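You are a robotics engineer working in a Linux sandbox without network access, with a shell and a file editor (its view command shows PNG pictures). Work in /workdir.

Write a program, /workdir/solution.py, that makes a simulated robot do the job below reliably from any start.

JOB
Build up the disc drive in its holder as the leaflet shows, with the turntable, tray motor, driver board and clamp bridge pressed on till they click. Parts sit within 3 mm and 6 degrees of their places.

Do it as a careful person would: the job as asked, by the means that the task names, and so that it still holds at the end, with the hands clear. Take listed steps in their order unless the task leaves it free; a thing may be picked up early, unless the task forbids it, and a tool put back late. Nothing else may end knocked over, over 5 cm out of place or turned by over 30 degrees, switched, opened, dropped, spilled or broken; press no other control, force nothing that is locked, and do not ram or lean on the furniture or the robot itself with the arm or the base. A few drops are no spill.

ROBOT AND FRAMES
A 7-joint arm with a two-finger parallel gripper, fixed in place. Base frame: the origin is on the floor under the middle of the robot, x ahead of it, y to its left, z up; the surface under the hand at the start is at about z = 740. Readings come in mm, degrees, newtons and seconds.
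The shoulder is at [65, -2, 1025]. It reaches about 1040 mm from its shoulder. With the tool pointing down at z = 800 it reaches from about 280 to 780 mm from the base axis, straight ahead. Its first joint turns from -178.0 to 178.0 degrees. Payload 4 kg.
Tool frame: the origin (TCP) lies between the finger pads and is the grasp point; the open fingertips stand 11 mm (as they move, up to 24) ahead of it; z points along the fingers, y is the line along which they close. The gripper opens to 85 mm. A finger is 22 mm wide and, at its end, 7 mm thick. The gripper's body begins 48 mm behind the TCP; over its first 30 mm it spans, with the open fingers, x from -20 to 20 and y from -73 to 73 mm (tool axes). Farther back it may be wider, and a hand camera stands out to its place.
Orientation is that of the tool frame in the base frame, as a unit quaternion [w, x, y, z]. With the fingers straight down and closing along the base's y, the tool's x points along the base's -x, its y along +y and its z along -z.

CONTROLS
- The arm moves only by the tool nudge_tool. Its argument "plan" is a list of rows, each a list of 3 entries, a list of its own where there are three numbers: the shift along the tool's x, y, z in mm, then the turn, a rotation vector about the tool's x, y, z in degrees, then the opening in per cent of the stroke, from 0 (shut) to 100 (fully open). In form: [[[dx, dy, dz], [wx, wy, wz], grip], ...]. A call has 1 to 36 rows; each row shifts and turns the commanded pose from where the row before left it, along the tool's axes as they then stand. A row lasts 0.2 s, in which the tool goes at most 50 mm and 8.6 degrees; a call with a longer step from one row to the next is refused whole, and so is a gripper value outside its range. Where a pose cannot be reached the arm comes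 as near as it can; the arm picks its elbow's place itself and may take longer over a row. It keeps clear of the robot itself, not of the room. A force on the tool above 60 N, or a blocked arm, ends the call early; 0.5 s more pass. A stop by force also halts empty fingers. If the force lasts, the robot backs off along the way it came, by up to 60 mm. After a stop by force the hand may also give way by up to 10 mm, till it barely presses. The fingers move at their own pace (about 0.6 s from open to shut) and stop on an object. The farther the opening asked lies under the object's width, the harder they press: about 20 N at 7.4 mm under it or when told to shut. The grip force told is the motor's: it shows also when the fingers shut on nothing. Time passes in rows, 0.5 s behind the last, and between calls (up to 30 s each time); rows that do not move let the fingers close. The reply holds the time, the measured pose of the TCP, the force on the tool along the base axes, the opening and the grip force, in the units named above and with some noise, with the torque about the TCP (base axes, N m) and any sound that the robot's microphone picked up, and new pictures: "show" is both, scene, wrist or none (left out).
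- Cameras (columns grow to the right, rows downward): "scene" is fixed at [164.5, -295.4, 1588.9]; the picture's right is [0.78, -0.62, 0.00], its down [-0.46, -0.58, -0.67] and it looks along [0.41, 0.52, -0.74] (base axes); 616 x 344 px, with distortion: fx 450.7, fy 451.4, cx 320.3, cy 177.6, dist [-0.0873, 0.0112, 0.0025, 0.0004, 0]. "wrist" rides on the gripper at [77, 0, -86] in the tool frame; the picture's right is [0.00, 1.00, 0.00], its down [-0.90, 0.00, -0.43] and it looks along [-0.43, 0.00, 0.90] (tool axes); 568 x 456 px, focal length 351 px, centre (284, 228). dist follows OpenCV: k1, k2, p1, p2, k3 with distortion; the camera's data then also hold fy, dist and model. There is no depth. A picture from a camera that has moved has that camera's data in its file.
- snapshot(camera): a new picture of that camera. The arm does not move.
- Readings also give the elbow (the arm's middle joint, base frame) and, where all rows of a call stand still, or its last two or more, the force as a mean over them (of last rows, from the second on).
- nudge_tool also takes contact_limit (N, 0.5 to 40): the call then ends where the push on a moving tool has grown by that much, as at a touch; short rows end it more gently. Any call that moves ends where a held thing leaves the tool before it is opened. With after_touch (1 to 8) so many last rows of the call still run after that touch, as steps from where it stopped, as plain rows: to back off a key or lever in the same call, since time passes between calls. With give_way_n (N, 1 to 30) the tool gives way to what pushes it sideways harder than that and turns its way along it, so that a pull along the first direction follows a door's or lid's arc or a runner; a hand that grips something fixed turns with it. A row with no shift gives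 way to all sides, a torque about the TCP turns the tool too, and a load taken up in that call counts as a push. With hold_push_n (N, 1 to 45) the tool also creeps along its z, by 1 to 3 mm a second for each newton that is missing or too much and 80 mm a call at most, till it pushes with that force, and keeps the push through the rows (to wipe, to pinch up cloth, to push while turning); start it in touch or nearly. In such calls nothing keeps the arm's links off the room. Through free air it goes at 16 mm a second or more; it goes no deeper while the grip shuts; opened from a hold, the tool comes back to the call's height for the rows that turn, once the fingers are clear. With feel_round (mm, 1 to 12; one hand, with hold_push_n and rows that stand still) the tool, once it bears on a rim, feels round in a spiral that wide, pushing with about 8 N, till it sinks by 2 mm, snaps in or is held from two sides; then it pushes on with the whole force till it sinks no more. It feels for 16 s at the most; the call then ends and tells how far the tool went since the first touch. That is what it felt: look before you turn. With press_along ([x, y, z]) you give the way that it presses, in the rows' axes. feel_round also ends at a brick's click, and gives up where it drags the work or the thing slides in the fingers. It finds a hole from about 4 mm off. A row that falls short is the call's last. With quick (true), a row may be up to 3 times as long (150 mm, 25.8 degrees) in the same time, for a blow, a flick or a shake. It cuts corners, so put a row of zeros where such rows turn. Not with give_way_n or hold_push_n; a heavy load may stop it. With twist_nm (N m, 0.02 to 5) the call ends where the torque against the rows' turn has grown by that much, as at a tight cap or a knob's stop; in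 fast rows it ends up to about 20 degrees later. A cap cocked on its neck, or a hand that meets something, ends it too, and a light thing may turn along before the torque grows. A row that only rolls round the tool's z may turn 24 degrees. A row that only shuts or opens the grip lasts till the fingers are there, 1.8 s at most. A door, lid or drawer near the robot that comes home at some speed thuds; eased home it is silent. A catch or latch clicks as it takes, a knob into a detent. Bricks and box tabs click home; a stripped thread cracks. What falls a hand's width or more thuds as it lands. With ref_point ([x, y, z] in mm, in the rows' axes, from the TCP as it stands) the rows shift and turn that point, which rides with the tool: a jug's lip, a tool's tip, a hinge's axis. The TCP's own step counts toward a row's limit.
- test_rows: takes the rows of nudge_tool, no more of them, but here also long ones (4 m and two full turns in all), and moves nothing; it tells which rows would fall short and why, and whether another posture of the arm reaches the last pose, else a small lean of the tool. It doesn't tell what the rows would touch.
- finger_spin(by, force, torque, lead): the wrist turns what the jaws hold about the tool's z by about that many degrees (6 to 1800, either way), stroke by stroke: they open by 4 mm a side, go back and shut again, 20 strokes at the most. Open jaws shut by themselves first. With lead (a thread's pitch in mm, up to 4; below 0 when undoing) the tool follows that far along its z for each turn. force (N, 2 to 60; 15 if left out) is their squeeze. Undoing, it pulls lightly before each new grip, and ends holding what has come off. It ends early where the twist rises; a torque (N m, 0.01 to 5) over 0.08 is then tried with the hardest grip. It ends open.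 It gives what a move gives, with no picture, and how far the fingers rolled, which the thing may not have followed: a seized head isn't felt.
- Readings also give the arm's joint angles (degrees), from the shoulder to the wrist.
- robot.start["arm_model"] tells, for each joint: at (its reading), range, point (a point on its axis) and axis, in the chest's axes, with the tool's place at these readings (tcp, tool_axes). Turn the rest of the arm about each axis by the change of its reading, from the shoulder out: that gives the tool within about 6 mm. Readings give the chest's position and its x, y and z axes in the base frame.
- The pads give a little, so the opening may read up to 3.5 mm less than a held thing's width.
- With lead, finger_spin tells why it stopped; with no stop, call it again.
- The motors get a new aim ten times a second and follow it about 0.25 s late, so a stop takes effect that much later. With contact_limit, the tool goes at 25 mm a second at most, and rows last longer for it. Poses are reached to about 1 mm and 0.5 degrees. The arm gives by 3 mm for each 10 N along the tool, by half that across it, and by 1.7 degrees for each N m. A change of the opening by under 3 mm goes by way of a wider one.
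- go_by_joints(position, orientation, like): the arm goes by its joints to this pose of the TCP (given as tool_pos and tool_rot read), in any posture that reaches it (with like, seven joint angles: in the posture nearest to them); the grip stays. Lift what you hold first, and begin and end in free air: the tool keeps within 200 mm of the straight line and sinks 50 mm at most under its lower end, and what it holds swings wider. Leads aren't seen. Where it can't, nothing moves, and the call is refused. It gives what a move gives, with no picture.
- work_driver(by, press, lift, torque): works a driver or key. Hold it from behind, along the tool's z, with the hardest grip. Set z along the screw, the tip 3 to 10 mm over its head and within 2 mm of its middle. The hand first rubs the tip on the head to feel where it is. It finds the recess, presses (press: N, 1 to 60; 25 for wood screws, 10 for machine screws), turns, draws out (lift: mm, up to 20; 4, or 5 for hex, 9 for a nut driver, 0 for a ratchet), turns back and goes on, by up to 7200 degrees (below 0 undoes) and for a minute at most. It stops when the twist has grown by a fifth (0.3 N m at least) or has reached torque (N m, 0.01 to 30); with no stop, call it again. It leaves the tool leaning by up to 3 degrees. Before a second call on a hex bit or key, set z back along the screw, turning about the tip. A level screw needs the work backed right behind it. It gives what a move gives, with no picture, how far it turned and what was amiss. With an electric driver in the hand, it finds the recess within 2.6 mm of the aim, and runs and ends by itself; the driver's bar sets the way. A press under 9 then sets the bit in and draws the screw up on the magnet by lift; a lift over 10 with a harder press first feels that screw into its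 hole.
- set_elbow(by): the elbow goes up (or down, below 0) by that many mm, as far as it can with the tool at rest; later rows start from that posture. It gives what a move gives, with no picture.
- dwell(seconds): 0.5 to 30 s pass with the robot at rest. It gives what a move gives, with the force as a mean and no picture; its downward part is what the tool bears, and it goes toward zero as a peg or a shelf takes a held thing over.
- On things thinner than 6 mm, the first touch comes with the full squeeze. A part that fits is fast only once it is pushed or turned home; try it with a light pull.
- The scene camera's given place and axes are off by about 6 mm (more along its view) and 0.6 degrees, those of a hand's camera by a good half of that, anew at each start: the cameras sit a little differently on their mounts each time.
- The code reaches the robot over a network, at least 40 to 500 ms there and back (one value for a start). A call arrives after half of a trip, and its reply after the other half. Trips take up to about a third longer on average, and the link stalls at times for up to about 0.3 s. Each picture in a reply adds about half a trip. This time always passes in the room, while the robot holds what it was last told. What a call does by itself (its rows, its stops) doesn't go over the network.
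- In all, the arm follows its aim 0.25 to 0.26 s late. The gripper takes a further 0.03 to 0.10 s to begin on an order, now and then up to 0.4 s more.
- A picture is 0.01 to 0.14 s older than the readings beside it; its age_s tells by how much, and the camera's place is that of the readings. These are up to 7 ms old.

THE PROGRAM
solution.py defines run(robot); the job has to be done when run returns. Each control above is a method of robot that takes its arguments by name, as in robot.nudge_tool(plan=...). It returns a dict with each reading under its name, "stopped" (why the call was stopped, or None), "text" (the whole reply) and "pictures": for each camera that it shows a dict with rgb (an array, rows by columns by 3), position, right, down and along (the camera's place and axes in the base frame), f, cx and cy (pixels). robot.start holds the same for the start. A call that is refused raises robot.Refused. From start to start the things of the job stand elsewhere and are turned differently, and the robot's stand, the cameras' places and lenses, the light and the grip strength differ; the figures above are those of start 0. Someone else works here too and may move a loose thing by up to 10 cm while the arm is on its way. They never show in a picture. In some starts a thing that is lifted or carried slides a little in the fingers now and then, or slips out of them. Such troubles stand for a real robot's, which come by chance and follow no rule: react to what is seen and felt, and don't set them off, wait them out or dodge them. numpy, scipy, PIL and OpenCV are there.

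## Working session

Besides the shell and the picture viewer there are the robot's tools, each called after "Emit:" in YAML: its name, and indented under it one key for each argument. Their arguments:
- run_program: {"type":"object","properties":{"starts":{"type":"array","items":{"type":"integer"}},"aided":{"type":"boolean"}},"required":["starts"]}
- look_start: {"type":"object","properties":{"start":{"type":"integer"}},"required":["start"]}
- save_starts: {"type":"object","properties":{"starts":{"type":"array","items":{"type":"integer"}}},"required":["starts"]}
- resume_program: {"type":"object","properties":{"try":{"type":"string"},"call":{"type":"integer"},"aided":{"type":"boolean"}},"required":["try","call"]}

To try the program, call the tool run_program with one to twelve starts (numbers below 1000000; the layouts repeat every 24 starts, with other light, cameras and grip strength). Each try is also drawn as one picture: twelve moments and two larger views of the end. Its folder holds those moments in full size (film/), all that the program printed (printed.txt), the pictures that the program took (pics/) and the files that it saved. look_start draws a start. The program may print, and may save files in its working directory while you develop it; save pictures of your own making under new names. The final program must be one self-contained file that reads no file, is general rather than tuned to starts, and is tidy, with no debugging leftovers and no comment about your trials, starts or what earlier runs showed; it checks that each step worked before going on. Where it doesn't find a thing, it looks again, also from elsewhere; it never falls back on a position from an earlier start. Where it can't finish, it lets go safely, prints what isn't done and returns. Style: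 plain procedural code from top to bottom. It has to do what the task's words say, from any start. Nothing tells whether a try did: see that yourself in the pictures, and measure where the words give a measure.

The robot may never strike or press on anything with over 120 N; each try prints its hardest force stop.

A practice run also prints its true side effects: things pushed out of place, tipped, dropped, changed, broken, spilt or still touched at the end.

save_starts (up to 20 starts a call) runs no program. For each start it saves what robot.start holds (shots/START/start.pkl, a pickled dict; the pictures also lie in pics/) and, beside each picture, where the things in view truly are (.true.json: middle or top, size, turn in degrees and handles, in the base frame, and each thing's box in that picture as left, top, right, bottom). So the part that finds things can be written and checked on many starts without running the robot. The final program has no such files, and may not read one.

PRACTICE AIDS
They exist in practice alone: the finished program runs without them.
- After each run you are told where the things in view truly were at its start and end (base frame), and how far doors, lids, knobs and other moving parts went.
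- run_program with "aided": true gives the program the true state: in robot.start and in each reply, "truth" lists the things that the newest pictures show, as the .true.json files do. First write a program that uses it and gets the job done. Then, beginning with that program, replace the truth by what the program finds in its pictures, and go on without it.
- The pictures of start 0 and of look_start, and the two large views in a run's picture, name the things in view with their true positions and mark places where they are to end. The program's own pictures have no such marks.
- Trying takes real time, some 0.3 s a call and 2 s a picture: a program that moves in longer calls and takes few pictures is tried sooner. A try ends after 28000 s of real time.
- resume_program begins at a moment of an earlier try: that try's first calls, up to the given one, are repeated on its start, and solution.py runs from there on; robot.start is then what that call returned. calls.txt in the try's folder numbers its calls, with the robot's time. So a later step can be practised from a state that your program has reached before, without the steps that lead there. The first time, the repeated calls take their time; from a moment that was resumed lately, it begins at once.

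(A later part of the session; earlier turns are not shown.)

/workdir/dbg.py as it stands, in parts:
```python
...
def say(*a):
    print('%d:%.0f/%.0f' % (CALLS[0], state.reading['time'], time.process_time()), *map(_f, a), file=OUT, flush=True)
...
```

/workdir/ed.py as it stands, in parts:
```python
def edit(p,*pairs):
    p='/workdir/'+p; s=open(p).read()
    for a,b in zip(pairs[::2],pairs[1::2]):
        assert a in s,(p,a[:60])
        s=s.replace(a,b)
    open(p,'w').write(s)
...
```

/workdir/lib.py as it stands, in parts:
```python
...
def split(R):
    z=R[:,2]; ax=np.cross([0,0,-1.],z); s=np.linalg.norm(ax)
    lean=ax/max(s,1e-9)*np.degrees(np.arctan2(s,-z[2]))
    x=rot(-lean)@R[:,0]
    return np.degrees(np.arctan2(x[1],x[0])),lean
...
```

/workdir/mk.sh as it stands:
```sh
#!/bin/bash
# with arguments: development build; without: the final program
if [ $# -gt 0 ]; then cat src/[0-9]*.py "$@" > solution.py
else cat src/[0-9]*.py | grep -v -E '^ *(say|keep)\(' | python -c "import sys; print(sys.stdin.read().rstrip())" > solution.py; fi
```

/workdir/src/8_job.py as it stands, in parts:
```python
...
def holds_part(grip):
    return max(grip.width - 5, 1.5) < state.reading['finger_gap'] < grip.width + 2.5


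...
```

```bash
cd /workdir && cat src/2_models.py && cat src/7_look.py && cat x7.py && cat sm2.sh && cat dbg.py
```

```text
# ---------------------------------------------------------------- the things of the job
# Each thing's z points up and its y away from the drive's gear end, as it sits in the drive.

SIDES = (-1, 1)


def pin(x, y, radius, z0, z1):
    return [cylinder(x, y, radius, z0, z1 - 2), cylinder(x, y, radius, z1 - 2, z1, top_radius=radius / 2)]


def frame_shapes():
    """The drive frame in its holder; z = 0 is the frame's floor."""
    shapes = [box(0, 0, 163, 185, -8, -2.9, 'metal'), box(0, 0, 124, 168, -2.9, 0, 'black'),
              box(-47, -58, 7.2, 41.5, 0, 8.1, 'white'), disc(-19.25, -58, 13.2, 2.3)]
    shapes += pin(3, -58, 1.9, 0, 21.1) + pin(30, -58, 2.35, 0, 14.1)
    for a in SIDES:
        shapes += [box(a * 60.6, 0, 2.8, 168, 0, 9, 'black'), box(0, a * 82.6, 124, 2.8, 0, 9, 'black'),
                   box(a * 54, -4, 9.7, 13.9, 0, 38.9, 'black'),
                   box(a * 66.6, 0, 5.6, 24, -2.9, 6.1, 'white'), box(0, a * 88.6, 16, 5.6, -2.9, 6.1, 'white')]
        shapes += pin(a * 54, -4, 2.4, 38.9, 46.9) + pin(a * 38, -20, 2.4, 0, 20.1) + pin(a * 38, 68, 2.4, 0, 20.1)
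        for b in SIDES:
            shapes += [box(a * 66.6, b * 77.9, 5.6, 27, -2.9, 6.1, 'white'), disc(a * 75.9, b * 54.4, 4, -2.2),
                       box(a * 54.4, b * 88.6, 16, 5.6, -2.9, 6.1, 'white')]
    return shapes


def deck_shapes():
    shapes = [box(0, 0, 92.2, 104.1, 0, 2, 'metal'), patch(0, 20, 21.8, 41.8, 2),
              cylinder(0, -28, 13, 2, 11, 'olive'), cylinder(0, -28, 1.9, 11, 18)]
    for a in SIDES:
        shapes += [disc(a * 38, b * 44, 3, 2) for b in SIDES]
        shapes += [box(a * 17, y, 9.9, 7.6, 2, 10.8, 'black') for y in (-8, 48)]
    return shapes


def bridge_shapes():
    shapes = [box(0, 0, 122.3, 34.1, 0, 3, 'metal'), disc(0, 0, 8.5, 3)]
    for a in SIDES:
        shapes += [disc(a * 54, 0, 2.7, 3), patch(a * 32, 0, 17.9, 9.8, 3), box(0, a * 16.3, 92, 1.5, 3, 8.7, 'metal')]
    return shapes


def damper_shapes(colour):
    return [cylinder(0, 0, 7.3, 0, 4.5, colour), cylinder(0, 0, 5.2, 1, 9.9, colour),
            cylinder(0, 0, 7.3, 6.4, 10.9, colour), disc(0, 0, 2.65, 10.9), disc(0, 0, 2.65, 0)]


def kind(name, colour, shapes, step, holds=(), turns=(0,), reversible=False, lying=np.eye(3)):
    """A kind of thing and the colour that marks it. turns: turns about its z that leave it the same;
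    reversible: either end may be up; lying: how it usually rests."""
    return Record(name=name, colour=colour, model=make_model(shapes, step), step=step, holds=holds, turns=turns,
                  reversible=reversible, lying=lying)


def hold(at, width, depths, angles, pitch=0, roll=0, asides=(0, 6, -6), flat=False):
    """A way to grip: the point between the pads, the width there, how far the fingertips go past that
    point, the headings of the tool's x in the thing's frame, the tool's pitch and roll to its z, and how
    far off their middle the pads may grip. At what is flat, the fingertips have to touch the ground."""
    return Record(at=np.array(at, float), width=width, depths=depths, angles=angles, pitch=pitch, roll=roll,
                  asides=asides, flat=flat)


def fallen(thing, lying, colour):
    """The same kind of thing when it has fallen over, and the colour that marks it then."""
    return Record(**{**vars(thing), 'lying': lying, 'colour': colour})


ROUND = tuple(range(0, 360, 10))
ALONG_X, ALONG_Y = (90, 270), (0, 180)

FRAME = kind('drive frame', 'black', frame_shapes(), 3.0)
GREY_BOARD = kind('grey parts board', 'grey', [box(0, 0, 188, 238, -8, 0, 'grey'), cylinder(0, -35, 1.7, 0, 13.5)]
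                  + [box(55 + a * 2.6, 85, 2.5, 43, 0, 10.6) for a in SIDES]
                  + [box(x, y, 5.7, 12, 0, 10) for x in (-68.3, -22.3) for y in (68.3, 102.3)], 3.0)
DARK_BOARD = kind('dark parts board', 'black', [box(0, 0, 149, 239, -8, 0, 'black')]
                  + [box(a * 44, 64, 7.8, 37.5, 0, 9.8) for a in SIDES]
                  + [box(a * 26, -50, 7.8, 90, 0, 9.8) for a in SIDES], 4.0)

LEAFLET = kind('leaflet', 'white', [box(0, 156, 440, 316, -2, 3, 'white')], 6.0, lying=rot(x=59))

DAMPER_HOLDS = [hold((0, 0, 5.45), 14.6, (4, 2.5, 1, -0.5), ROUND),
                hold((0, 0, 5.45), 10.9, (3, 0, -2.8), ROUND, roll=90)]
ORANGE_DAMPER = kind('orange damper', 'orange', damper_shapes('orange'), 1.0, DAMPER_HOLDS, ROUND, True)
BLUE_DAMPER = kind('blue damper', 'blue', damper_shapes('blue'), 1.0, DAMPER_HOLDS, ROUND, True)
DECK = kind('motor deck', 'olive', deck_shapes(), 2.0, [hold((0, -28, 6.5), 26, (3.3, 2.3, 0.5), ALONG_Y),
                                                        hold((0, -8, 6.5), 43.9, (3.3, 2.3, 0.5), ALONG_X)])
ROD_HOLDS = ([hold((0, 0, z), 4, (1.3, 0.5), (0, 180), pitch=90, flat=True) for z in (30, 20, 10)]
             + [hold((0, 0, 30), 4, (1.3,), (0, 20, 30, 150, 160, 180, 200, 210, 330, 340), pitch=90, flat=True),
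                hold((0, 0, 30), 60, (1.2,), ROUND, roll=90, asides=(9, -9), flat=True)])
ROD = kind('guide rod', 'glint', [cylinder(0, 0, 2, 0, 60, 'glint')], 1.2, ROD_HOLDS, ROUND, True, rot(x=-90))
SLED = kind('laser sled', 'orange',
            [box(0, 0, 29.4, 21.5, 0, 5.9, 'metal'), box(0, 0, 45.8, 21.6, 5.9, 11.6, 'metal'),
             box(0, -2.5, 17.4, 13.4, 11.6, 14.9, 'black'), patch(0, 8, 40.3, 5.8, 11.6, 'orange'),
             disc(0, -3.5, 3, 14.9, 'blue')], 1.3,
            [hold((0, 0, 8.7), 21.6, (5, 3), ALONG_Y), hold((0, 0, 8.7), 45.8, (5, 3), ALONG_X)])
TURNTABLE = kind('turntable', 'black',
                 [cylinder(0, 0, 14.6, 0, 7.6, 'black'), disc(0, 0, 11.5, 7.6, 'black'),
                  cylinder(0, 0, 7.5, 7.6, 11.7, 'grey', 5.5)], 1.3,
                 [hold((0, 0, 3.8), 29.2, (2.6, 1.4), ROUND)], ROUND)
LARGE_GEAR = kind('large gear', 'white',
                  [cylinder(0, 0, 20, 0, 7, 'white'), cylinder(0, 0, 6.8, 7, 11.8, 'white'),
                   disc(0, 0, 2.75, 11.8), disc(0, 0, 2.75, 0)], 1.3,
                  [hold((0, 0, 9.4), 13.6, (1.6,), ROUND), hold((0, 0, 3.5), 38, (2.3, 1.2), ROUND)], ROUND)
TRAY_MOTOR = kind('tray motor', 'olive',
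                  [cylinder(0, 0, 11.9, 0, 11, 'olive'), cylinder(0, 0, 4.85, 13.3, 19.1, 'yellow')], 1.1,
                  [hold((0, 0, 5.5), 23.8, (2, 0.5), ROUND)], ROUND)
DOUBLE_GEAR = kind('double gear', 'yellow',
                   [cylinder(0, 0, 6.9, 0, 13, 'yellow'), cylinder(0, 0, 18, 13, 19.1, 'yellow'),
                    disc(0, 0, 2.1, 19.1), disc(0, 0, 2.1, 0)], 1.3,
                   [hold((0, 0, 16), 34, (4, 2.5), ROUND)], ROUND)
DRIVER_BOARD = kind('driver board', 'green',
                    [box(0, 0, 1.6, 36.2, 0, 28, 'green'), box(2.9, 10, 4.2, 12, 20.5, 27.3, 'white'),
                     box(1.9, -7, 2.2, 12, 10.5, 22, 'black')], 1.2,
                    [hold((0, 0, 21), 36, (6, 3), ALONG_Y)]
                    + [hold((0, 0, 23), 36, (3, 1, -1), ALONG_Y, pitch=a * 90, flat=True) for a in SIDES])
BRIDGE = kind('clamp bridge', 'metal', bridge_shapes(), 2.0, [hold((0, 0, 4.3), 34, (5.5, 3.2), ALONG_Y)], (0, 180))
CLAMPER = kind('disc clamper', 'white',
               [cylinder(0, 0, 7.3, 0, 5, 'white'), cylinder(0, 0, 13, 5, 18.1, 'white'),
                cylinder(0, 0, 13, 18.1, 19.1, 'white', 12), disc(0, 0, 8, 19.1, 'metal')], 1.2,
               [hold((0, 0, 12), 26, (5, 3), ROUND)], ROUND)

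FALLEN = ([fallen(SLED, rot(x=turn), 'metal') for turn in (90, -90, 180)]
          + [fallen(DRIVER_BOARD, rot(y=turn), 'green') for turn in (90, -90)])


def step(thing, seat, entry, clicks=False):
    """A step of the leaflet: the seat in the frame, and how far over the seat the part first engages."""
    return Record(kind=thing, seat=seat, entry=entry, clicks=clicks)


STEPS = [step(BLUE_DAMPER, pose((-38, 68, 0)), 20), step(BLUE_DAMPER, pose((38, 68, 0)), 20),
         step(ORANGE_DAMPER, pose((-38, -20, 0)), 20), step(ORANGE_DAMPER, pose((38, -20, 0)), 20),
         step(DECK, pose((0, 24, 11)), 9),
         step(ROD, pose((-17, 14, 19), rot(x=-90)), 5), step(ROD, pose((17, 14, 19), rot(x=-90)), 5),
         step(SLED, pose((0, 44, 15.3)), 6),
         step(TURNTABLE, pose((0, -4, 23)), 6, True),
         step(LARGE_GEAR, pose((30, -58, 0)), 14), step(TRAY_MOTOR, pose((-19.25, -58, 0)), 2.5, True),
         step(DOUBLE_GEAR, pose((3, -58, 0)), 21),
         step(DRIVER_BOARD, pose((-47, -58, 0)), 8, True),
         step(BRIDGE, pose((0, -4, 39)), 8, True),
         step(CLAMPER, pose((0, -4, 37)), 5)]


# ---------------------------------------------------------------- the hand

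STROKE = 85.0
PAD_WIDTH, PAD_THICKNESS = 22.0, 6.7
CAMERA_IN_TOOL = pose((76.8, 0, -86), rot(y=-25.5) @ rot(z=90))


def fingertip(gap):
    """How far the fingertips stand ahead of the TCP at this opening."""
    return float(np.interp(gap, [0, 12, 25, 38, 51, 68, 85], [24.1, 24.2, 23.9, 22.8, 20.8, 16.6, 11]))


def finger_shapes(gap, inner_gap=None):
    """Pads and links at an opening; with inner_gap, the pads sweep on to that one."""
    inner_gap = gap if inner_gap is None else inner_gap
    tip, inner, outer = fingertip(gap), inner_gap / 2, gap / 2 + PAD_THICKNESS
    shapes = []
    for a in SIDES:
        shapes += [box(0, a * (outer + inner) / 2, PAD_WIDTH, outer - inner, tip - 37.5, fingertip(inner_gap)),
                   box(0, a * (outer + 3.5), 16, 7, tip - 37.5, tip - 10),
                   box(0, a * (gap / 2 + 13), 36, 25, tip - 70, tip - 35),
                   box(0, a * (gap / 4 + 36), 26, 28, -70, tip - 46)]
    return shapes


BODY_SHAPES = [box(0, 0, 40, 146, -78, -48), box(12, 0, 126, 100, -200, -78), box(77, 0, 48, 48, -125, -68),
               box(0, 0, 100, 100, -360, -200)]


def surface_points(shapes, step):
    points = []
    for s in shapes:
        last = np.ceil((s.high - s.low) / step).astype(int)
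        index = np.array(list(np.ndindex(*last + 1)))
        points.append(s.low + index[((index == 0) | (index == last)).any(1)] / last * (s.high - s.low))
    return np.vstack(points)


@lru_cache(None)
def pad_points(gap, inner_gap):
    return surface_points(finger_shapes(gap, inner_gap)[::4], 2.8)


@lru_cache(None)
def hand_points(gap, inner_gap):
    """Points all over the hand, while the fingers move between two openings."""
    return np.vstack([pad_points(gap, inner_gap), surface_points(finger_shapes(gap), 8),
                      surface_points(BODY_SHAPES, 20)])


# ---------------------------------------------------------------- looking round

FRAME_VIEWS = ((0, 25, 230), (0, 0, 200), (-90, 0, 200), (-90, 30, 200), (90, 30, 200), (90, 0, 200))
CLOSE_VIEWS = ((-25, -55), (45, 0), (-25, 55))
LEVELS, CLOSE_LEVELS = (0, 8, 18), (0, 8, 19, 31, 46)
ON_DECK = (ROD, SLED, TURNTABLE)
SURE, LIKELY, POSSIBLE = 0.38, 0.25, 0.1


def survey_poses(shift):
    """Poses from which the hand camera sees the whole table, row by row."""
    points = [(x - shift, y - shift, state.table_z) for row, x in enumerate((400, 530, 660, 780))
              for y in (-180, -25, 130, 285, 440)[::(-1) ** row]]
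    return [T for T in (camera_over(np.array(point), 320) for point in points) if T is not None]


def survey(shift):
    views = []
    for T in survey_poses(shift):
        straighten_arm()
        views.append(view_from(T))
    return views


def measure_frame(views):
    """Finds the frame, looks at it from all sides, and fits both it and the camera's mount."""
    frame = find_fixture(FRAME, views, TABLE_LOW, TABLE_HIGH)
    if frame.score < 0.01:
        return None
    middle = frame.T[:3, 3]
    poses = [camera_at(middle, height, heading(middle - SHOULDER) + psi, pitch) for psi, pitch, height in FRAME_VIEWS]
    close = [view_from(T) for T in poses if reachable(T)]
    straighten_arm()
    points = apply(frame.T, FRAME.model.points)
    views = close + [view for view in views if is_clear(view, project(view, points)).mean() > 0.5]
    slack = (20, 20, 20, 0.02, 0.02, 20)
    T = fit(FRAME.model, frame.T, views, (24, 16, 10, 4, 3), slack, calibrate=True)
    frame.T = fit(FRAME.model, right_way_round(FRAME, T, close), views, (10, 4, 3, 3, 2, 2), slack, calibrate=True)
    if abs(frame.T[2, 3] - state.table_z - 8) < 1.5:
        frame.T[2, 3], slack = state.table_z + 8, (20, 20, 0.001, 0.001, 0.001, 20)
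    frame.T = fit(FRAME.model, frame.T, views, (2, 2, 1.5, 1.5), slack, calibrate=True)
    support = np.mean([edge_support(FRAME.model, frame.T, view)[0] for view in close])
    return frame if support > 0.55 else None


def find_walls():
    """The cells of the height map that lie beyond the table, as far as it was seen: there may be a wall."""
    grid = make_grid(TABLE_LOW - 100, TABLE_HIGH + 150, 4.0)
    bare = np.uint8(colour_on_grid(state.survey, 'table', grid, state.table_z) > 0.5)
    bare = cv2.morphologyEx(bare, cv2.MORPH_OPEN, np.ones((4, 4)))
    corners = np.vstack([grid.xy[bare > 0], [(0, -500), (0, 500)]]) - state.ground.low
    room = cv2.fillConvexPoly(np.zeros(state.ground.heights.shape, np.uint8), cv2.convexHull(np.int32(corners)), 1)
    return cv2.dilate(room, np.ones((41, 41))) == 0


def find_free_spot():
    """A point of the bare table within easy reach, with as much room round it as there is."""
    grid = make_grid(TABLE_LOW, TABLE_HIGH, 4.0)
    bare = np.uint8(colour_on_grid(state.survey, 'table', grid, state.table_z) > 0.5)
    room = grid.cell * cv2.distanceTransform(np.pad(bare, 1), cv2.DIST_L2, 5)[1:-1, 1:-1]
    off_best_reach = np.maximum(abs(norm(grid.xy - SHOULDER[:2], axis=2) - 430) - 50, 0)
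    merit = np.minimum(room, 90) - 0.5 * off_best_reach - 0.02 * abs(grid.xy[..., 1] - state.frame.T[1, 3])
    return np.r_[grid.xy[np.unravel_index(merit.argmax(), merit.shape)], state.table_z]


def forget(thing):
    """Blanks a thing out of the survey."""
    for view in state.survey:
        blank_out(view, thing)


def map_ground():
    """Makes the height map from the survey: walls, leaflet, boards, and the frame with what is built in."""
    ground = state.ground = bare_ground()
    state.leaflet = find_leaflet(state.survey, TABLE_LOW, TABLE_HIGH + 70)
    ground.heights = ground.heights + np.float32(1000) * find_walls()
    for leaflet in state.leaflet:
        add_to_ground(leaflet)
        forget(leaflet)
    ground.tall = cv2.dilate(ground.heights, np.ones((21, 21)))
    state.boards = []
    for thing in (GREY_BOARD, DARK_BOARD):
        board = find_fixture(thing, state.survey, TABLE_LOW, TABLE_HIGH, [state.frame] + state.boards)
        if board.score > 0.15:
            state.boards.append(board)
    for thing in [state.frame] + state.boards + state.placed:
        add_to_ground(thing)
    state.covers = [state.frame] + [board for board in state.boards if board.kind is GREY_BOARD] + state.placed
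    state.free_spot = find_free_spot()


def map_table():
    """Finds the frame and all that stands round it."""
    state.ground = bare_ground()
    move_by_joints(survey_poses(0)[0])
    for shift in (0, 40):
        state.mount, state.hand_margin = np.eye(4), 12
        state.survey = survey(shift)
        state.table_shade = table_shade(state.survey)
        state.frame = measure_frame(state.survey)
        if state.frame:
            state.table_z, state.hand_margin = state.frame.T[2, 3] - 8, 4
            return map_ground()
    raise Trouble('the drive frame was not found')


def seat_of(step):
    return shifted(state.frame.T @ step.seat, state.deck_shift * (step.kind in ON_DECK))


def fit_near(thing, T, views):
    """The pose that the views give for a part that is within a few mm of T and about level."""
    covers = [other for other in state.covers if not (other.kind is thing and is_near(other.T, T, 3, 3))]
    T = best_shift(thing, T, views, (3.5, 3.5, 2), covers)[1]
    return fit(thing.model, T, views, (3, 2, 2, 1.5), (2, 2, 2, 1, 1, 2), covers=covers)


def measure_deck(views):
    """The deck has some play on its posts. Finds how far it stands off its seat."""
    seat = next(part.T for part in state.placed if part.kind is DECK)
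    state.deck_shift = np.clip((fit_near(DECK, seat, views) - seat)[:3, 3], -1.2, 1.2) * [1, 1, 0]
    say('deck', state.deck_shift)


def loose_parts(thing, views, low, high, levels, count):
    """Possible parts of one kind, the best first; not those built in. If in doubt, also ones that have fallen over."""
    taken = [middle_of(part) for part in state.placed]
    found = find_parts(thing, views, low, high, levels, count * 2 if thing is ROD else count, taken)
    if state.mishaps or not found or found[0].score < SURE:
        for other in FALLEN:
            found += find_parts(other, views, low, high, levels, count, taken) if other.name == thing.name else []
    return sorted(found, key=lambda part: -part.score)


def views_round(point, height):
    """Three views of a point from close by."""
    poses = [camera_over(point, height, aside) for aside in CLOSE_VIEWS]
    return [view_from(T) for T in poses if T is not None]


def refined(part, views):
    """A part that has been found, fitted as well as the views allow."""
    part = part if part.score > CONVINCING else polish(part, views)
    part.T, part.views = not_sunk(part.kind, part.T), views
    return part


def look_closely(thing, point):
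    """Looks for a part at and round a point from close by; gives the likeliest with its views, or None."""
    for _ in range(3):
        views = views_round(point, 230 if thing.step >= 2 else 200)
        for view, other in product(views, state.leaflet + [part for part in state.placed if part.kind is thing]):
            blank_out(view, other)
        found = loose_parts(thing, views, point[:2] - 130, point[:2] + 130, CLOSE_LEVELS, 3) if views else []
        part = max(found, key=lambda part: part.score + 0.1 * (norm(middle_of(part) - point) < 20), default=None)
        if part is None or part.score < POSSIBLE:
            return None
        if norm((middle_of(part) - point)[:2]) < 40:
            return refined(part, views)
        point = middle_of(part)
    return None


def view_frame():
    middle = state.frame.T[:3, 3]
    return views_round(middle + 20 * unit(middle * [1, 1, 0]), 250)


def look_in_frame(thing):
    """Looks for a part that has fallen into the frame, by what has changed there since the step began."""
    views, middle, changes = view_frame(), state.frame.T[:2, 3], []
    for view, before in zip(views, state.frame_views):
        maps = dict.fromkeys(COLOURS, change_map(view, before, 10 if thing is ROD else 50))
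        changes.append(Record(**{**vars(view), 'maps': maps, 'shows_change': True}))
    found = loose_parts(thing, changes, middle - 120, middle + 120, CLOSE_LEVELS, 3)
    if not found or found[0].score < POSSIBLE:
        return None
    part = refined(found[0], changes)
    part.views = views
    return part


def locate(thing, hint):
    """Finds a loose part: at the hint if there is one, else by the survey; surveys anew if it is not there."""
    seen = [look_closely(thing, hint)] if hint is not None else []

    def best_score():
        return max((part.score for part in seen if part), default=0)

    if state.mishaps and state.frame_views and best_score() < SURE:
        seen.append(look_in_frame(thing))
    as_expected = best_score() > LIKELY and seen[0] and norm(middle_of(seen[0]) - hint) < 20
    enough = LIKELY if as_expected and state.mishaps % 4 < 3 else SURE
    for shift in (None, 40, -20)[hint is not None:]:
        if best_score() > enough:
            break
        if shift is not None:
            state.survey = survey(shift)
            map_ground()
        for guess in loose_parts(thing, state.survey, TABLE_LOW, TABLE_HIGH, LEVELS, 4)[:3]:
            if guess.score > POSSIBLE and best_score() < SURE:
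                seen.append(look_closely(thing, middle_of(guess)))
        enough = SURE if shift is None else LIKELY
    if best_score() < LIKELY:
        raise Trouble('no %s was found' % thing.name)
    part = max(filter(None, seen), key=lambda part: part.score)
    forget(part)
    return part




_install2 = install
def install(step):
    n = len(state.placed)
    state.failed_grips, state.doubted, state.mishaps, state.frame_views = [], [], 0, []
    if n == 0 and state.frame.T[1, 3] < 200:
        for thing in (BLUE_DAMPER, BLUE_DAMPER, ROD, SLED, LARGE_GEAR, TURNTABLE, TRAY_MOTOR, DOUBLE_GEAR):
            straighten_arm(); part = locate(thing, None); plan = plan_drag(part); drag(plan)
            after = look_closely(thing, middle_of(part) + plan.way * 0.7)
            print(thing.name, '%.0f' % tilt_of(thing, part.T), plan.way.round(), after and ((middle_of(after) - middle_of(part)).round(), round(tilt_of(thing, after.T))))
            if after: forget(after)
        raise Trouble('end of test')
    if n < 4:
        straighten_arm(); part = locate(step.kind, None); grip = choose_grip(step.kind, part, seat_of(step))
        if grip.to_seat:
            pick(part, grip)
            spot = [(-50, 73, 14), (47, 72, 22), (-41, -12, 22), (41, -12, 22)][n]
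            grip.end = shifted(grip.end, apply(state.frame.T, spot) - apply(grip.end, step.kind.model.middle) + UP * 5.45)
            carry(grip, 14); move(grip.end @ inv(grip.in_hand), shift=3, contact_limit=3); let_go()
        _locate0 = locate
        globals()['locate'] = lambda thing, hint: (globals().update(locate=_locate0), _locate0(thing, seat_of(step)[:3, 3]))[1]
        return _install2(step)
    raise Trouble('end of test')
#!/bin/bash
# one line per attempt
for r in "$@"; do for d in runs/${r}*; do echo "== $d"; python - $d/say.txt <<'P'
import sys,re
out=[]; tr=''
num=lambda s:[float(x) for x in re.findall(r'-?\d+\.?\d*',s)]
for l in open(sys.argv[1]):
    l=re.sub(r' +',' ',l.rstrip()); c,rest=l.split(':')[0],l.split(' ',1)[1]
    if rest.startswith('truth'):
        v=num(rest); tr=' TR d%.0f t%.0f/%.0f'%((v[0]**2+v[1]**2+v[2]**2)**.5,v[3],v[4])
    elif ' cost ' in l and ' tilt ' in l:
        m=re.match(r'(\D+) (-?[\d.]+) (\[.*?\]) tilt ([\d.]+) cost (\S+) (\w+) (\S+) (\S+) (\S+) (.*)',rest); p=num(m[3]); q=num(m[10])
        out.append('%s %s s%s (%.0f,%.0f,%.0f) t%.0f%s c%.0f %s l%.0f>%.0f'%(c,m[1].split()[-1],m[2][1:],*p,float(m[4]),tr,float(m[5]),'seat' if m[6]=='True' else 'ASIDE',(q[1]**2+q[2]**2)**.5,(q[5]**2+q[6]**2)**.5)); tr=''
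    elif not out: continue
    elif rest.startswith('down') and 'True' in rest: out[-1]+=' dn%.0f'%num(rest)[2]
    elif rest.startswith('shut') and num(rest)[0]<1: out[-1]+=' EMPTY'
    elif rest.startswith('pushed'): out[-1]+=' p%.0f'%num(rest)[3]
    elif rest.startswith('pressed'): out[-1]+=' P'
    elif rest.startswith('NOTE'): out[-1]+=' '+rest[5:]
    elif rest.startswith('seated'): out[-1]+=' ok?'+rest.split()[1]
    elif 'pop' in rest: out[-1]+=' POP'
    elif re.search('MISHAP|TROUBLE|Error|File ',l) and 'test drop' not in l: out[-1]+=' !'+c+' '+re.sub('MISHAP |the ','',rest)[-42:]
for o in out:
    if re.search(r'!|ASIDE|change|slid|POP| p\d.* p\d| c\d\d| t\d\d| t[7-9]|TR d[3-9]|TR d\d\d',o): print(o)
print('attempts',len(out),l[:50])
P
done; done


import pickle, time, os, traceback, glob
np.set_printoptions(precision=2, suppress=True, linewidth=200)
LOG = []
OUT = open('say.txt', 'w')
CALLS = [0]
RGB = open('rgb.bin', 'wb')
def _f(v):
    if isinstance(v, (float, np.floating)): return '%.2f' % v
    if isinstance(v, tuple): return '(' + ' '.join(map(_f, v)) + ')'
    return str(v)
def say(*a):
    print('%d:%.0f/%.0f' % (CALLS[0], state.reading['time'], time.process_time()), *map(_f, a), file=OUT, flush=True)
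def keep(tag, **more):
    r = state.reading
    d = {k: v for k, v in r.items() if k != 'pictures'}
    if 'wrist' in (r.get('pictures') or {}):
        d['cam'] = dict(r['pictures']['wrist']); im = np.ascontiguousarray(d['cam']['rgb'], np.uint8); d['cam']['rgb'] = (RGB.tell(), im.shape); RGB.write(im.tobytes()); RGB.flush()
    if LOG and LOG[-1]['time'] == d['time'] and LOG[-1]['tag'] == 'view': LOG.pop()
    d.update(tag=tag, tool=state.tool, call=CALLS[0], **pickle.loads(pickle.dumps(more))); LOG.append(d)
_view_from = view_from
def view_from(T):
    v = _view_from(T); keep('view'); return v
_note = note
_KNOWN = ('time', 'tool_', 'force', 'moment', 'finger_', 'joint', 'elbow', 'chest', 'truth', 'mean force')
def note(reading):
    _note(reading); CALLS[0] += 1
    odd = [l[:90] for l in reading['text'].split('\n') if l and not l.startswith(_KNOWN) and not l.startswith('stops so far') and 'as much as was asked' not in l and not ('out of reach' in l and l.endswith('row 1'))]
    if odd: say('   >>', *odd)
_KINDS = {k.name: k for k in [s.kind for s in STEPS] + [FRAME, GREY_BOARD, DARK_BOARD, LEAFLET]}
class _P(pickle.Pickler):
    def persistent_id(self, o):
        if isinstance(o, Record) and hasattr(o, 'holds'): return ('kind', o.name)
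        if isinstance(o, Record) and hasattr(o, 'focal'):
            return ('view', dict(given=o.given, focal=o.focal, centre=o.centre, clear=np.packbits(o.clear), rgb=o.rgb))
        if o is Record: return ('class', None)
        if o is state.robot or o is state.reading: return ('none', None)
class _U(pickle.Unpickler):
    def persistent_load(self, p):
        if p[0] == 'class': return Record
        if p[0] == 'kind': return _KINDS[p[1]]
        if p[0] == 'view':
            v = Record(**p[1], maps={}, shows_change=False); v.rgb = p[1].get('rgb', p[1].get('image')); v.clear = np.unpackbits(v.clear).reshape(v.rgb.shape[:2]); return v
def checkpoint():
    d = dict(vars(state)); d['ground'] = np.float32(state.ground.heights), np.float32(state.ground.tall); d['calls'] = CALLS[0]
_install = install
def install(step):
    checkpoint(); return _install(step)
_begin = begin
def begin(robot):
    if robot.start['time'] < 1:
        CALLS[0] = -1
        return _begin(robot)
    d = _U(open(open('/workdir/resume.txt').read().strip(), 'rb')).load(); vars(state).update(d)
    state.robot = robot; state.sounds = []; _note(robot.start); CALLS[0] = d['calls']
    state.ground = bare_ground(); state.ground.heights, state.ground.tall = np.float32(d['ground']); add_to_ground(state.frame)
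_ONLY = open('/workdir/only.txt').read().split() if os.path.exists('/workdir/only.txt') else []
_ALL = STEPS
if _ONLY: STEPS = [STEPS[int(i)] for i in _ONLY]
_run = run
def run(robot):
    try:
        _run(robot); view_from(camera_over(state.frame.T[:3, 3], 230))
    except Exception:
        traceback.print_exc(file=OUT); print(traceback.format_exc()[-300:])
    OUT.flush()
    pickle.dump((LOG, dict(mount=state.mount, offset=state.offset, table_z=state.table_z, shade=state.table_shade, frame=state.frame.T, leaflet=[l.T for l in state.leaflet],
                           tall=np.float16(state.ground.tall[::4, ::4]), boards=[(b.kind.name, b.T) for b in state.boards])), open('log.pkl', 'wb'))
_locate = locate
def locate(thing, hint):
    part = _locate(thing, hint)
    keep('found', kind=thing.name, T=part.T)
    same = [t for t in state.reading.get('truth') or [] if t['name'] == thing.name]
    if same:
        t = min(same, key=lambda t: norm(middle_of(part) - t['centre']))
        say('truth', middle_of(part) - t['centre'], 'tilt', t.get('tilt'), 'seen', angle_between(part.T[:3, 2], UP))
    return part
```

```bash
cd /workdir && ls runs | tail -8 && cat runs/033_start4/say.txt | cut -c1-220 | head -120; cat t45.py; cat dv.py
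```

```text
032_start108
032_start109
032_start112
032_start113
032_start96
033_start3
033_start4
033_start9
31:92/33 frame [620.   300.27 748.  ] -90.00 2 spot [358. 300. 740.]
34:121/37 truth [-0.64  0.09  0.46] tilt 0 seen 0.00
35:126/39 before grip 0.44
39:132/39 down False [ 0.54 -1.29  0.01]
40:135/39 shut 14.50 [-1.1, 0.1, -0.2]
40:135/39 in hand 14.50 0.55 [-0.33 -0.15 -0.  ]
42:142/40 in hand 14.50 0.63 [-0.02  0.03 -0.01]
45:148/40 ---- checkpoint 0 285256 202928
48:156/40 truth [-0.18 -0.42  0.44] tilt 0 seen 0.00
48:156/68 NOTE drag blue damper [692.82 350.58 753.44] 64.81 2.82
56:200/68 dragged [-25.87  -0.78  -1.95] [-25.   0.   0.] [-0.7, -0.5, 0.1]
61:210/69 truth [ 0.42 -0.2   0.44] tilt 0 seen 0.00
61:210/93 NOTE drag blue damper [693.42 350.8  753.44] 67.50 3.20
69:250/94 dragged [-23.15  -9.5   -2.47] [-23.49  -8.55   0.  ] [-0.1, 1.0, 2.2]
73:259/94 truth [-0.32  0.12  0.44] tilt 0 seen 0.00
73:259/123 NOTE drag blue damper [692.68 350.12 753.44] 59.61 2.36
81:304/123 dragged [-25.23   0.09  -3.37] [-25.   0.   0.] [0.3, 0.9, 1.7]
86:316/123 truth [-0.04  0.36  0.44] tilt 0 seen 0.00
86:316/149 NOTE drag blue damper [692.96 351.36 753.44] 65.76 2.77
94:356/149 dragged [-3.11 -0.86  1.05] [-23.49  -8.55   0.  ] [0.0, 0.9, -0.3]
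98:365/150 truth [-0.24  0.09  0.44] tilt 0 seen 0.00
98:365/168 blue damper 0.70 [693.76 351.09 753.44] tilt 0.00 cost 12.85 True 14.60 6 0 (-90.00 [16.  0. -0.]) (-179.99 [ -0.03 -16.     0.  ])
99:389/168 before grip 0.43
104:397/168 down False [ 0.44  0.19 -0.34]
105:403/168 shut 17.10 [1.9, -0.2, 1.1]
105:403/168 MISHAP the blue damper is not between the fingers
113:422/169 truth [-0.01  0.46  0.44] tilt 0 seen 0.00
113:422/200 NOTE drag blue damper [692.99 351.46 753.44] 65.77 2.72
121:469/200 dragged [-22.23  -8.69  -3.39] [-23.49  -8.55   0.  ] [0.4, -0.1, 0.6]
125:480/201 truth [-0.2   0.07  0.44] tilt 0 seen 0.00
125:480/226 NOTE drag blue damper [692.8  351.07 753.44] 65.51 3.60
133:522/226 dragged [-24.14  -9.2   -4.19] [-23.49  -8.55   0.  ] [-0.5, 0.1, 0.7]
138:534/226 truth [0.05 0.26 0.44] tilt 0 seen 0.00
138:534/258 blue damper 0.68 [692.05 350.26 753.44] tilt 0.00 cost 26.71 True 14.60 1.60 0 (80.00 [24.62 -4.34  0.  ]) (20.01 [  8.52 -23.5    0.  ])
139:568/258 before grip 0.49
141:572/258 down True [-0.04  0.04  3.46]
142:573/258 MISHAP the fingers met something on the way down
148:587/259 truth [-0.4  -0.34  0.44] tilt 0 seen 0.00
148:587/295 NOTE drag blue damper [692.6  350.66 753.44] 95.45 3.87
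155:631/295 dragged [-22.56   0.64  -1.67] [-25.   0.   0.] [0.8, -0.8, 3.0]
160:642/296 truth [-0.09 -0.22  0.44] tilt 0 seen 0.00
160:642/323 blue damper 0.72 [690.91 349.78 753.44] tilt 0.00 cost 24.95 True 14.60 1.60 0 (-90.02 [25.   -0.01  0.  ]) (-179.99 [ -0.03 -25.     0.  ])
161:675/323 before grip 0.32
166:682/323 down True [-0.31  0.04  6.  ]
167:684/323 MISHAP the fingers met something on the way down
173:699/324 truth [-0.03 -0.13  0.44] tilt 0 seen 0.00
173:699/349 blue damper 0.69 [690.97 349.87 753.44] tilt 0.00 cost 30.17 True 14.60 1.60 0 (90.01 [16.  0. -0.]) (0.01 [ -0.03 -16.     0.  ])
174:730/350 before grip 0.40
178:736/350 down True [ 0.03 -0.18  3.05]
179:738/350 MISHAP the fingers met something on the way down
184:749/350 truth [0.13 0.09 0.44] tilt 0 seen 0.00
184:749/373 blue damper 0.68 [691.13 350.09 753.44] tilt 0.00 cost 26.89 True 14.60 6 0 (-90.00 [16.  0. -0.]) (-179.99 [ -0.03 -16.     0.  ])
185:778/373 before grip 0.37
190:785/373 down False [ 0.47 -0.6  -0.55]
191:792/373 shut 16.80 [4.1, 1.5, -0.2]
191:792/373 in hand 16.80 0.19 [-0.1  -0.09 -0.  ]
194:804/373 MISHAP the blue damper is not between the fingers
197:810/373 TROUBLE the blue damper could not be put in
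from dv import *
state.failed_grips=[]; state.free_spot=np.array([360,300,740.])
L=runlog('032_start100'); F=state.frame.T
for s in STEPS[:3]: add_to_ground(Record(kind=s.kind,T=seat_of(s)))
def rep(K,T,V,n):
    p=Record(kind=K,T=T,views=V); t=time.time(); g=choose_grip(K,p,seat_of(STEPS[n])); t1=time.time(); d=plan_drag(p)
    print(K.name,apply(inv(F),middle_of(p)),(T[:3,2]@F[:3,:3]),'grip %.0f'%g.cost,'drag %.1f'%d.cost,'way',d.way@F[:3,:3],'tip',apply(inv(F)@d.start,UP*24.1),split_turn(d.start),'%.0f %.0fs'%(t1-t,time.time()-t1),flush=True)
    return d
i=[i for i,e in enumerate(L) if e['call']==148][0]
K=ORANGE_DAMPER; d=rep(K,L[i]['T'],[V_(e) for e in L[i-2:i+1]],3)
import dv; dv.unknown_heights=lambda p,v: state.ground.heights
for off in (12,25):
    rep(K,shifted(L[i]['T'],unit(d.way)*off),[],3)
for xy,R in (((51.5,-73.5),rot()),((51.5,-73.5),rot(x=90)),((-52,-27),rot(y=90)),((50,8),rot(x=90))):
    T=F@pose((*xy,7.3 if R[2,2]<.5 else 5.45),R)@pose(-K.model.middle); rep(K,T,[],3)
"""dev helpers: loads src/*.py into this namespace"""
import glob,pickle,json,time,sys,os
from tl import grid,save
for _f in sorted(glob.glob('/workdir/src/[0-9]*.py')): exec(compile(open(_f).read(),_f,'exec'))
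np.set_printoptions(precision=2,suppress=True,linewidth=160)
def reset(h=None):
    state.offset=np.zeros(3); state.mount=np.eye(4) if h is None else pose(h[:3],rot(*h[3:])); state.hand_margin=12; state.leaflet=[]
def mount6(): return np.r_[state.mount[:3,3],rotvec(state.mount[:3,:3])]
def desc(T): return '(%.2f %.2f %.2f yaw %.1f tilt %.1f)'%(*T[:3,3],heading(T[:3,0]),angle_between(T[:3,2],UP))
def show(view,items=(),s=3,at=None,size=120,gam=0.7,mask=False):
    im=(255*(image_of(view)/255.)**gam).astype(np.uint8)
    if mask: im[view.clear==0,0]=160
    im=cv2.resize(im,None,fx=s,fy=s,interpolation=cv2.INTER_CUBIC)
    for k,(m,T) in enumerate(items):
        for u in visible_edges(m,T,view)[1]: cv2.circle(im,tuple(np.round((u+0.5)*s-0.5).astype(int)),1 if s>2.5 else 0,[(255,0,255),(0,255,0),(255,255,0)][k%3] if len(items)<4 else (255,0,255),-1)
    if at is not None:
        c=(project(view,at)+0.5)*s
        im=cv2.getRectSubPix(im,(int(size*s)//2*2+1,int(size*s)//2*2+1),(float(round(c[0])),float(round(c[1]))))
    return im
SETS=[0,1,2,4,5,8,9,11,12,13,15,16,18]
def data(s): return pickle.load(open(glob.glob(f'/workdir/runs/01[01]_start{s}/log.pkl')[0],'rb'))
KINDS={s.kind.name:s.kind for s in STEPS}
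def frame_truth(TR): return np.array([t for t in TR if t['name']=='drive frame'][0]['centre'][:2]+[748.])
def setup(s):
    L,TR=data(s); reset(); state.offset,state.mount,F=pickle.load(open('/workdir/v/cal.pkl','rb'))[s]; state.hand_margin=4
    return L,TR,F
def V_(r): return make_view(r['cam'],r['finger_gap'])
def label(im,t):
    im=np.ascontiguousarray(im); cv2.putText(im,t,(2,12),0,0.42,(255,255,0),1); return im
def perr(K,A,B):
    d=norm(apply(A,K.model.middle)-apply(B,K.model.middle))
    a=angle_between(A[:3,2],B[:3,2]); a=min(a,180-a) if K.reversible else a
    if K.turns is not ROUND: b=abs(wrap(heading(A[:3,0])-heading(B[:3,0]))); a=max(a,min(b,180-b) if len(K.turns)==2 else b)
    return d,a
def scene(s):
    L,TR,F=setup(s); state.table_z=F[2,3]-8
    V=[V_(r) for r in L[1:13]]; state.table_shade=table_shade(V); state.ground=bare_ground()
    f=f'/workdir/v/fix{s}.pkl'
    if not os.path.exists(f): pickle.dump([find_fixture(K,V,(280,-350),(1000,680),[Record(T=F)]).T for K in(GREY_BOARD,DARK_BOARD)]+[find_leaflet(V,(280,-350),(1050,680))[0].T],open(f,'wb'))
    fx=[Record(kind=K,T=T) for K,T in zip((FRAME,GREY_BOARD,DARK_BOARD,LEAFLET),[F]+pickle.load(open(f,'rb')))]
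    state.ground=bare_ground()
    for t in fx: add_to_ground(t)
    state.leaflet=fx[3:]; state.boards=fx[1:3]; state.placed=[]; state.frame=fx[0]; state.covers=fx[:2]; state.fixtures=fx
    return L,TR,F,V
def runlog(r):
    L,S=pickle.load(open(glob.glob(f'/workdir/runs/{r}/log.pkl')[0],'rb'))
    for e in L:
        if 'cam' in e and isinstance(e['cam']['rgb'],tuple): o,sh=e['cam']['rgb']; e['cam']['rgb']=np.asarray(np.memmap(glob.glob(f'/workdir/runs/{r}/rgb.bin')[0],np.uint8,'r',o,sh))
    state.offset,state.mount,state.table_z,state.table_shade=S['offset'],S['mount'],S['table_z'],S['shade']; state.hand_margin=4
    state.frame=Record(kind=FRAME,T=S['frame']); state.boards=[Record(kind=GREY_BOARD if 'grey' in n else DARK_BOARD,T=T) for n,T in S['boards']]
    state.ground=bare_ground()
    for t in [state.frame]+state.boards: add_to_ground(t)
    state.leaflet=[Record(kind=LEAFLET,T=T) for T in S.get('leaflet',[])]; [add_to_ground(t) for t in state.leaflet]; state.covers=[state.frame]+state.boards[:1]; state.placed=[]; state.deck_shift=np.zeros(3)
    return L
```

```bash
cd /workdir && python - <<'P'
import glob,re,collections
D=collections.defaultdict(list)
for f in sorted(glob.glob('runs/02[5-9]_*/say.txt')+glob.glob('runs/03[0-2]_*/say.txt')):
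    cur=None
    for l in open(f):
        l=re.sub(r' +',' ',l.rstrip()); rest=l.split(' ',1)[1] if ' ' in l else ''
        m=re.match(r'(\D+) (-?[\d.]+) (\[.*?\]) tilt ([\d.]+) cost (\S+) (\w+) (\S+) (\S+) (\S+) (.*)',rest)
        if m: cur=(m[1],float(m[7]))
        elif rest.startswith('shut') and cur:
            g=float(rest.split()[1])
            if g>1: D[cur].append(round(g-cur[1],1))
for k,v in sorted(D.items()):
    v=sorted(v); print(k,len(v),v[:3],v[len(v)//2],v[-5:])
P
```

```text
('blue damper', 14.6) 62 [-2.1, -0.9, -0.5] -0.1 [0.4, 0.4, 0.4, 0.5, 0.5]
('clamp bridge', 34.0) 26 [-0.1, -0.1, 0.0] 0.3 [0.4, 0.5, 0.5, 0.6, 0.9]
('disc clamper', 26.0) 26 [-0.7, -0.7, -0.6] -0.3 [0.1, 0.1, 0.1, 0.1, 0.2]
('double gear', 34.0) 26 [-1.1, -0.5, -0.5] 0.4 [0.8, 0.8, 0.8, 0.9, 0.9]
('driver board', 36.0) 25 [-0.2, -0.2, -0.2] -0.1 [0.2, 0.2, 0.3, 0.8, 0.9]
('guide rod', 4.0) 65 [-0.6, -0.4, -0.4] 0.0 [0.3, 0.4, 0.4, 0.4, 0.4]
('large gear', 13.6) 28 [-0.6, -0.3, -0.3] 0.2 [0.5, 0.5, 0.5, 0.5, 0.6]
('large gear', 38.0) 8 [-1.0, -0.8, -0.8] -0.6 [-0.6, -0.6, -0.3, 0.0, 0.2]
('laser sled', 21.6) 30 [0.0, 0.1, 0.2] 0.4 [0.6, 0.6, 0.7, 0.9, 1.3]
('laser sled', 45.8) 2 [0.1, 0.3] 0.3 [0.1, 0.3]
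('motor deck', 26.0) 27 [-0.8, -0.7, -0.7] -0.4 [-0.3, -0.2, -0.2, -0.2, -0.1]
('motor deck', 43.9) 2 [0.1, 0.2] 0.2 [0.1, 0.2]
('orange damper', 10.9) 2 [4.9, 5.0] 5.0 [4.9, 5.0]
('orange damper', 14.6) 67 [-0.7, -0.6, -0.5] 0.1 [0.5, 0.5, 0.6, 0.6, 0.6]
('tray motor', 23.8) 28 [-0.7, -0.7, -0.6] -0.2 [0.1, 0.2, 0.3, 0.4, 0.6]
('turntable', 29.2) 28 [-9.0, -0.8, -0.8] 0.5 [0.9, 0.9, 0.9, 0.9, 0.9]
```

```bash
cd /workdir && python - <<'P'
import glob,re,collections
D=collections.defaultdict(list)
for f in sorted(glob.glob('runs/02[5-9]_*/say.txt')+glob.glob('runs/03[0-2]_*/say.txt')):
    cur=None
    for l in open(f):
        l=re.sub(r' +',' ',l.rstrip()); rest=l.split(' ',1)[1] if ' ' in l else ''
        m=re.match(r'(\D+) (-?[\d.]+) (\[.*?\]) tilt ([\d.]+) cost (\S+) (\w+) (\S+) (\S+) (\S+) (.*)',rest)
        if m: cur=(m[1],float(m[7]))
        elif rest.startswith('in hand') and cur:
            g=float(rest.split()[2])
            if g-cur[1]>1.0: print(f,cur,l[:60])
P
cat ed.py; cat src/1_geometry.py | head -40
```

```text
runs/029_start73/say.txt ('laser sled', 21.6) 270:822/271 in hand 22.90 0.64 [0.16 0.02 0. ]
runs/032_start100/say.txt ('orange damper', 10.9) 187:613/182 in hand 15.80 0.14 [-0.05 0.21 -0. ]
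def edit(p,*pairs):
    p='/workdir/'+p; s=open(p).read()
    for a,b in zip(pairs[::2],pairs[1::2]):
        assert a in s,(p,a[:60])
        s=s.replace(a,b)
    open(p,'w').write(s)
def redef(p,name,text):
    """replaces the top-level def `name` (with decorators kept) by text"""
    import re
    p='/workdir/'+p; s=open(p).read()
    i=s.index('def '+name+'('); m=re.search(r'\n\n\n(?=\S)|\n*\Z',s[i:])
    open(p,'w').write(s[:i]+text.strip('\n')+s[i+m.start():] if text.strip() else s[:i]+s[i+m.end():])
"""Builds up the disc drive in its holder, in the order of the leaflet.

Every part is described by a few boxes and cylinders. These models are fitted to the edges in the
hand camera's pictures: to find the parts, to see how one sits in the fingers, and to check it in
its seat. Lengths are in mm, angles in degrees, poses are 4 x 4 matrices in the base frame.
"""
import re
from contextlib import suppress
from functools import lru_cache
from itertools import product

import cv2
import numpy as np
from scipy.spatial.transform import Rotation

inv = np.linalg.inv
norm = np.linalg.norm


class Record:
    """A bundle of named values."""

    def __init__(self, **values):
        vars(self).update(values)


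# ---------------------------------------------------------------- geometry

def rot(x=0.0, y=0.0, z=0.0):
    """Rotation matrix of a rotation vector."""
    return cv2.Rodrigues(np.radians([x, y, z]))[0]


def rotvec(R):
    return Rotation.from_matrix(R).as_rotvec(degrees=True)


def pose(p=(0, 0, 0), R=np.eye(3)):
    T = np.eye(4)
    T[:3, :3], T[:3, 3] = R, p
```

```bash
cd /workdir && cat > e1.py <<'P'
from ed import *
edit('src/8_job.py',"< grip.width + 2.5","< grip.width + 1.7")
P
python e1.py && sh mk.sh dbg.py && python -m py_compile solution.py && ls only.txt 2>/dev/null
```

```text
only.txt
```

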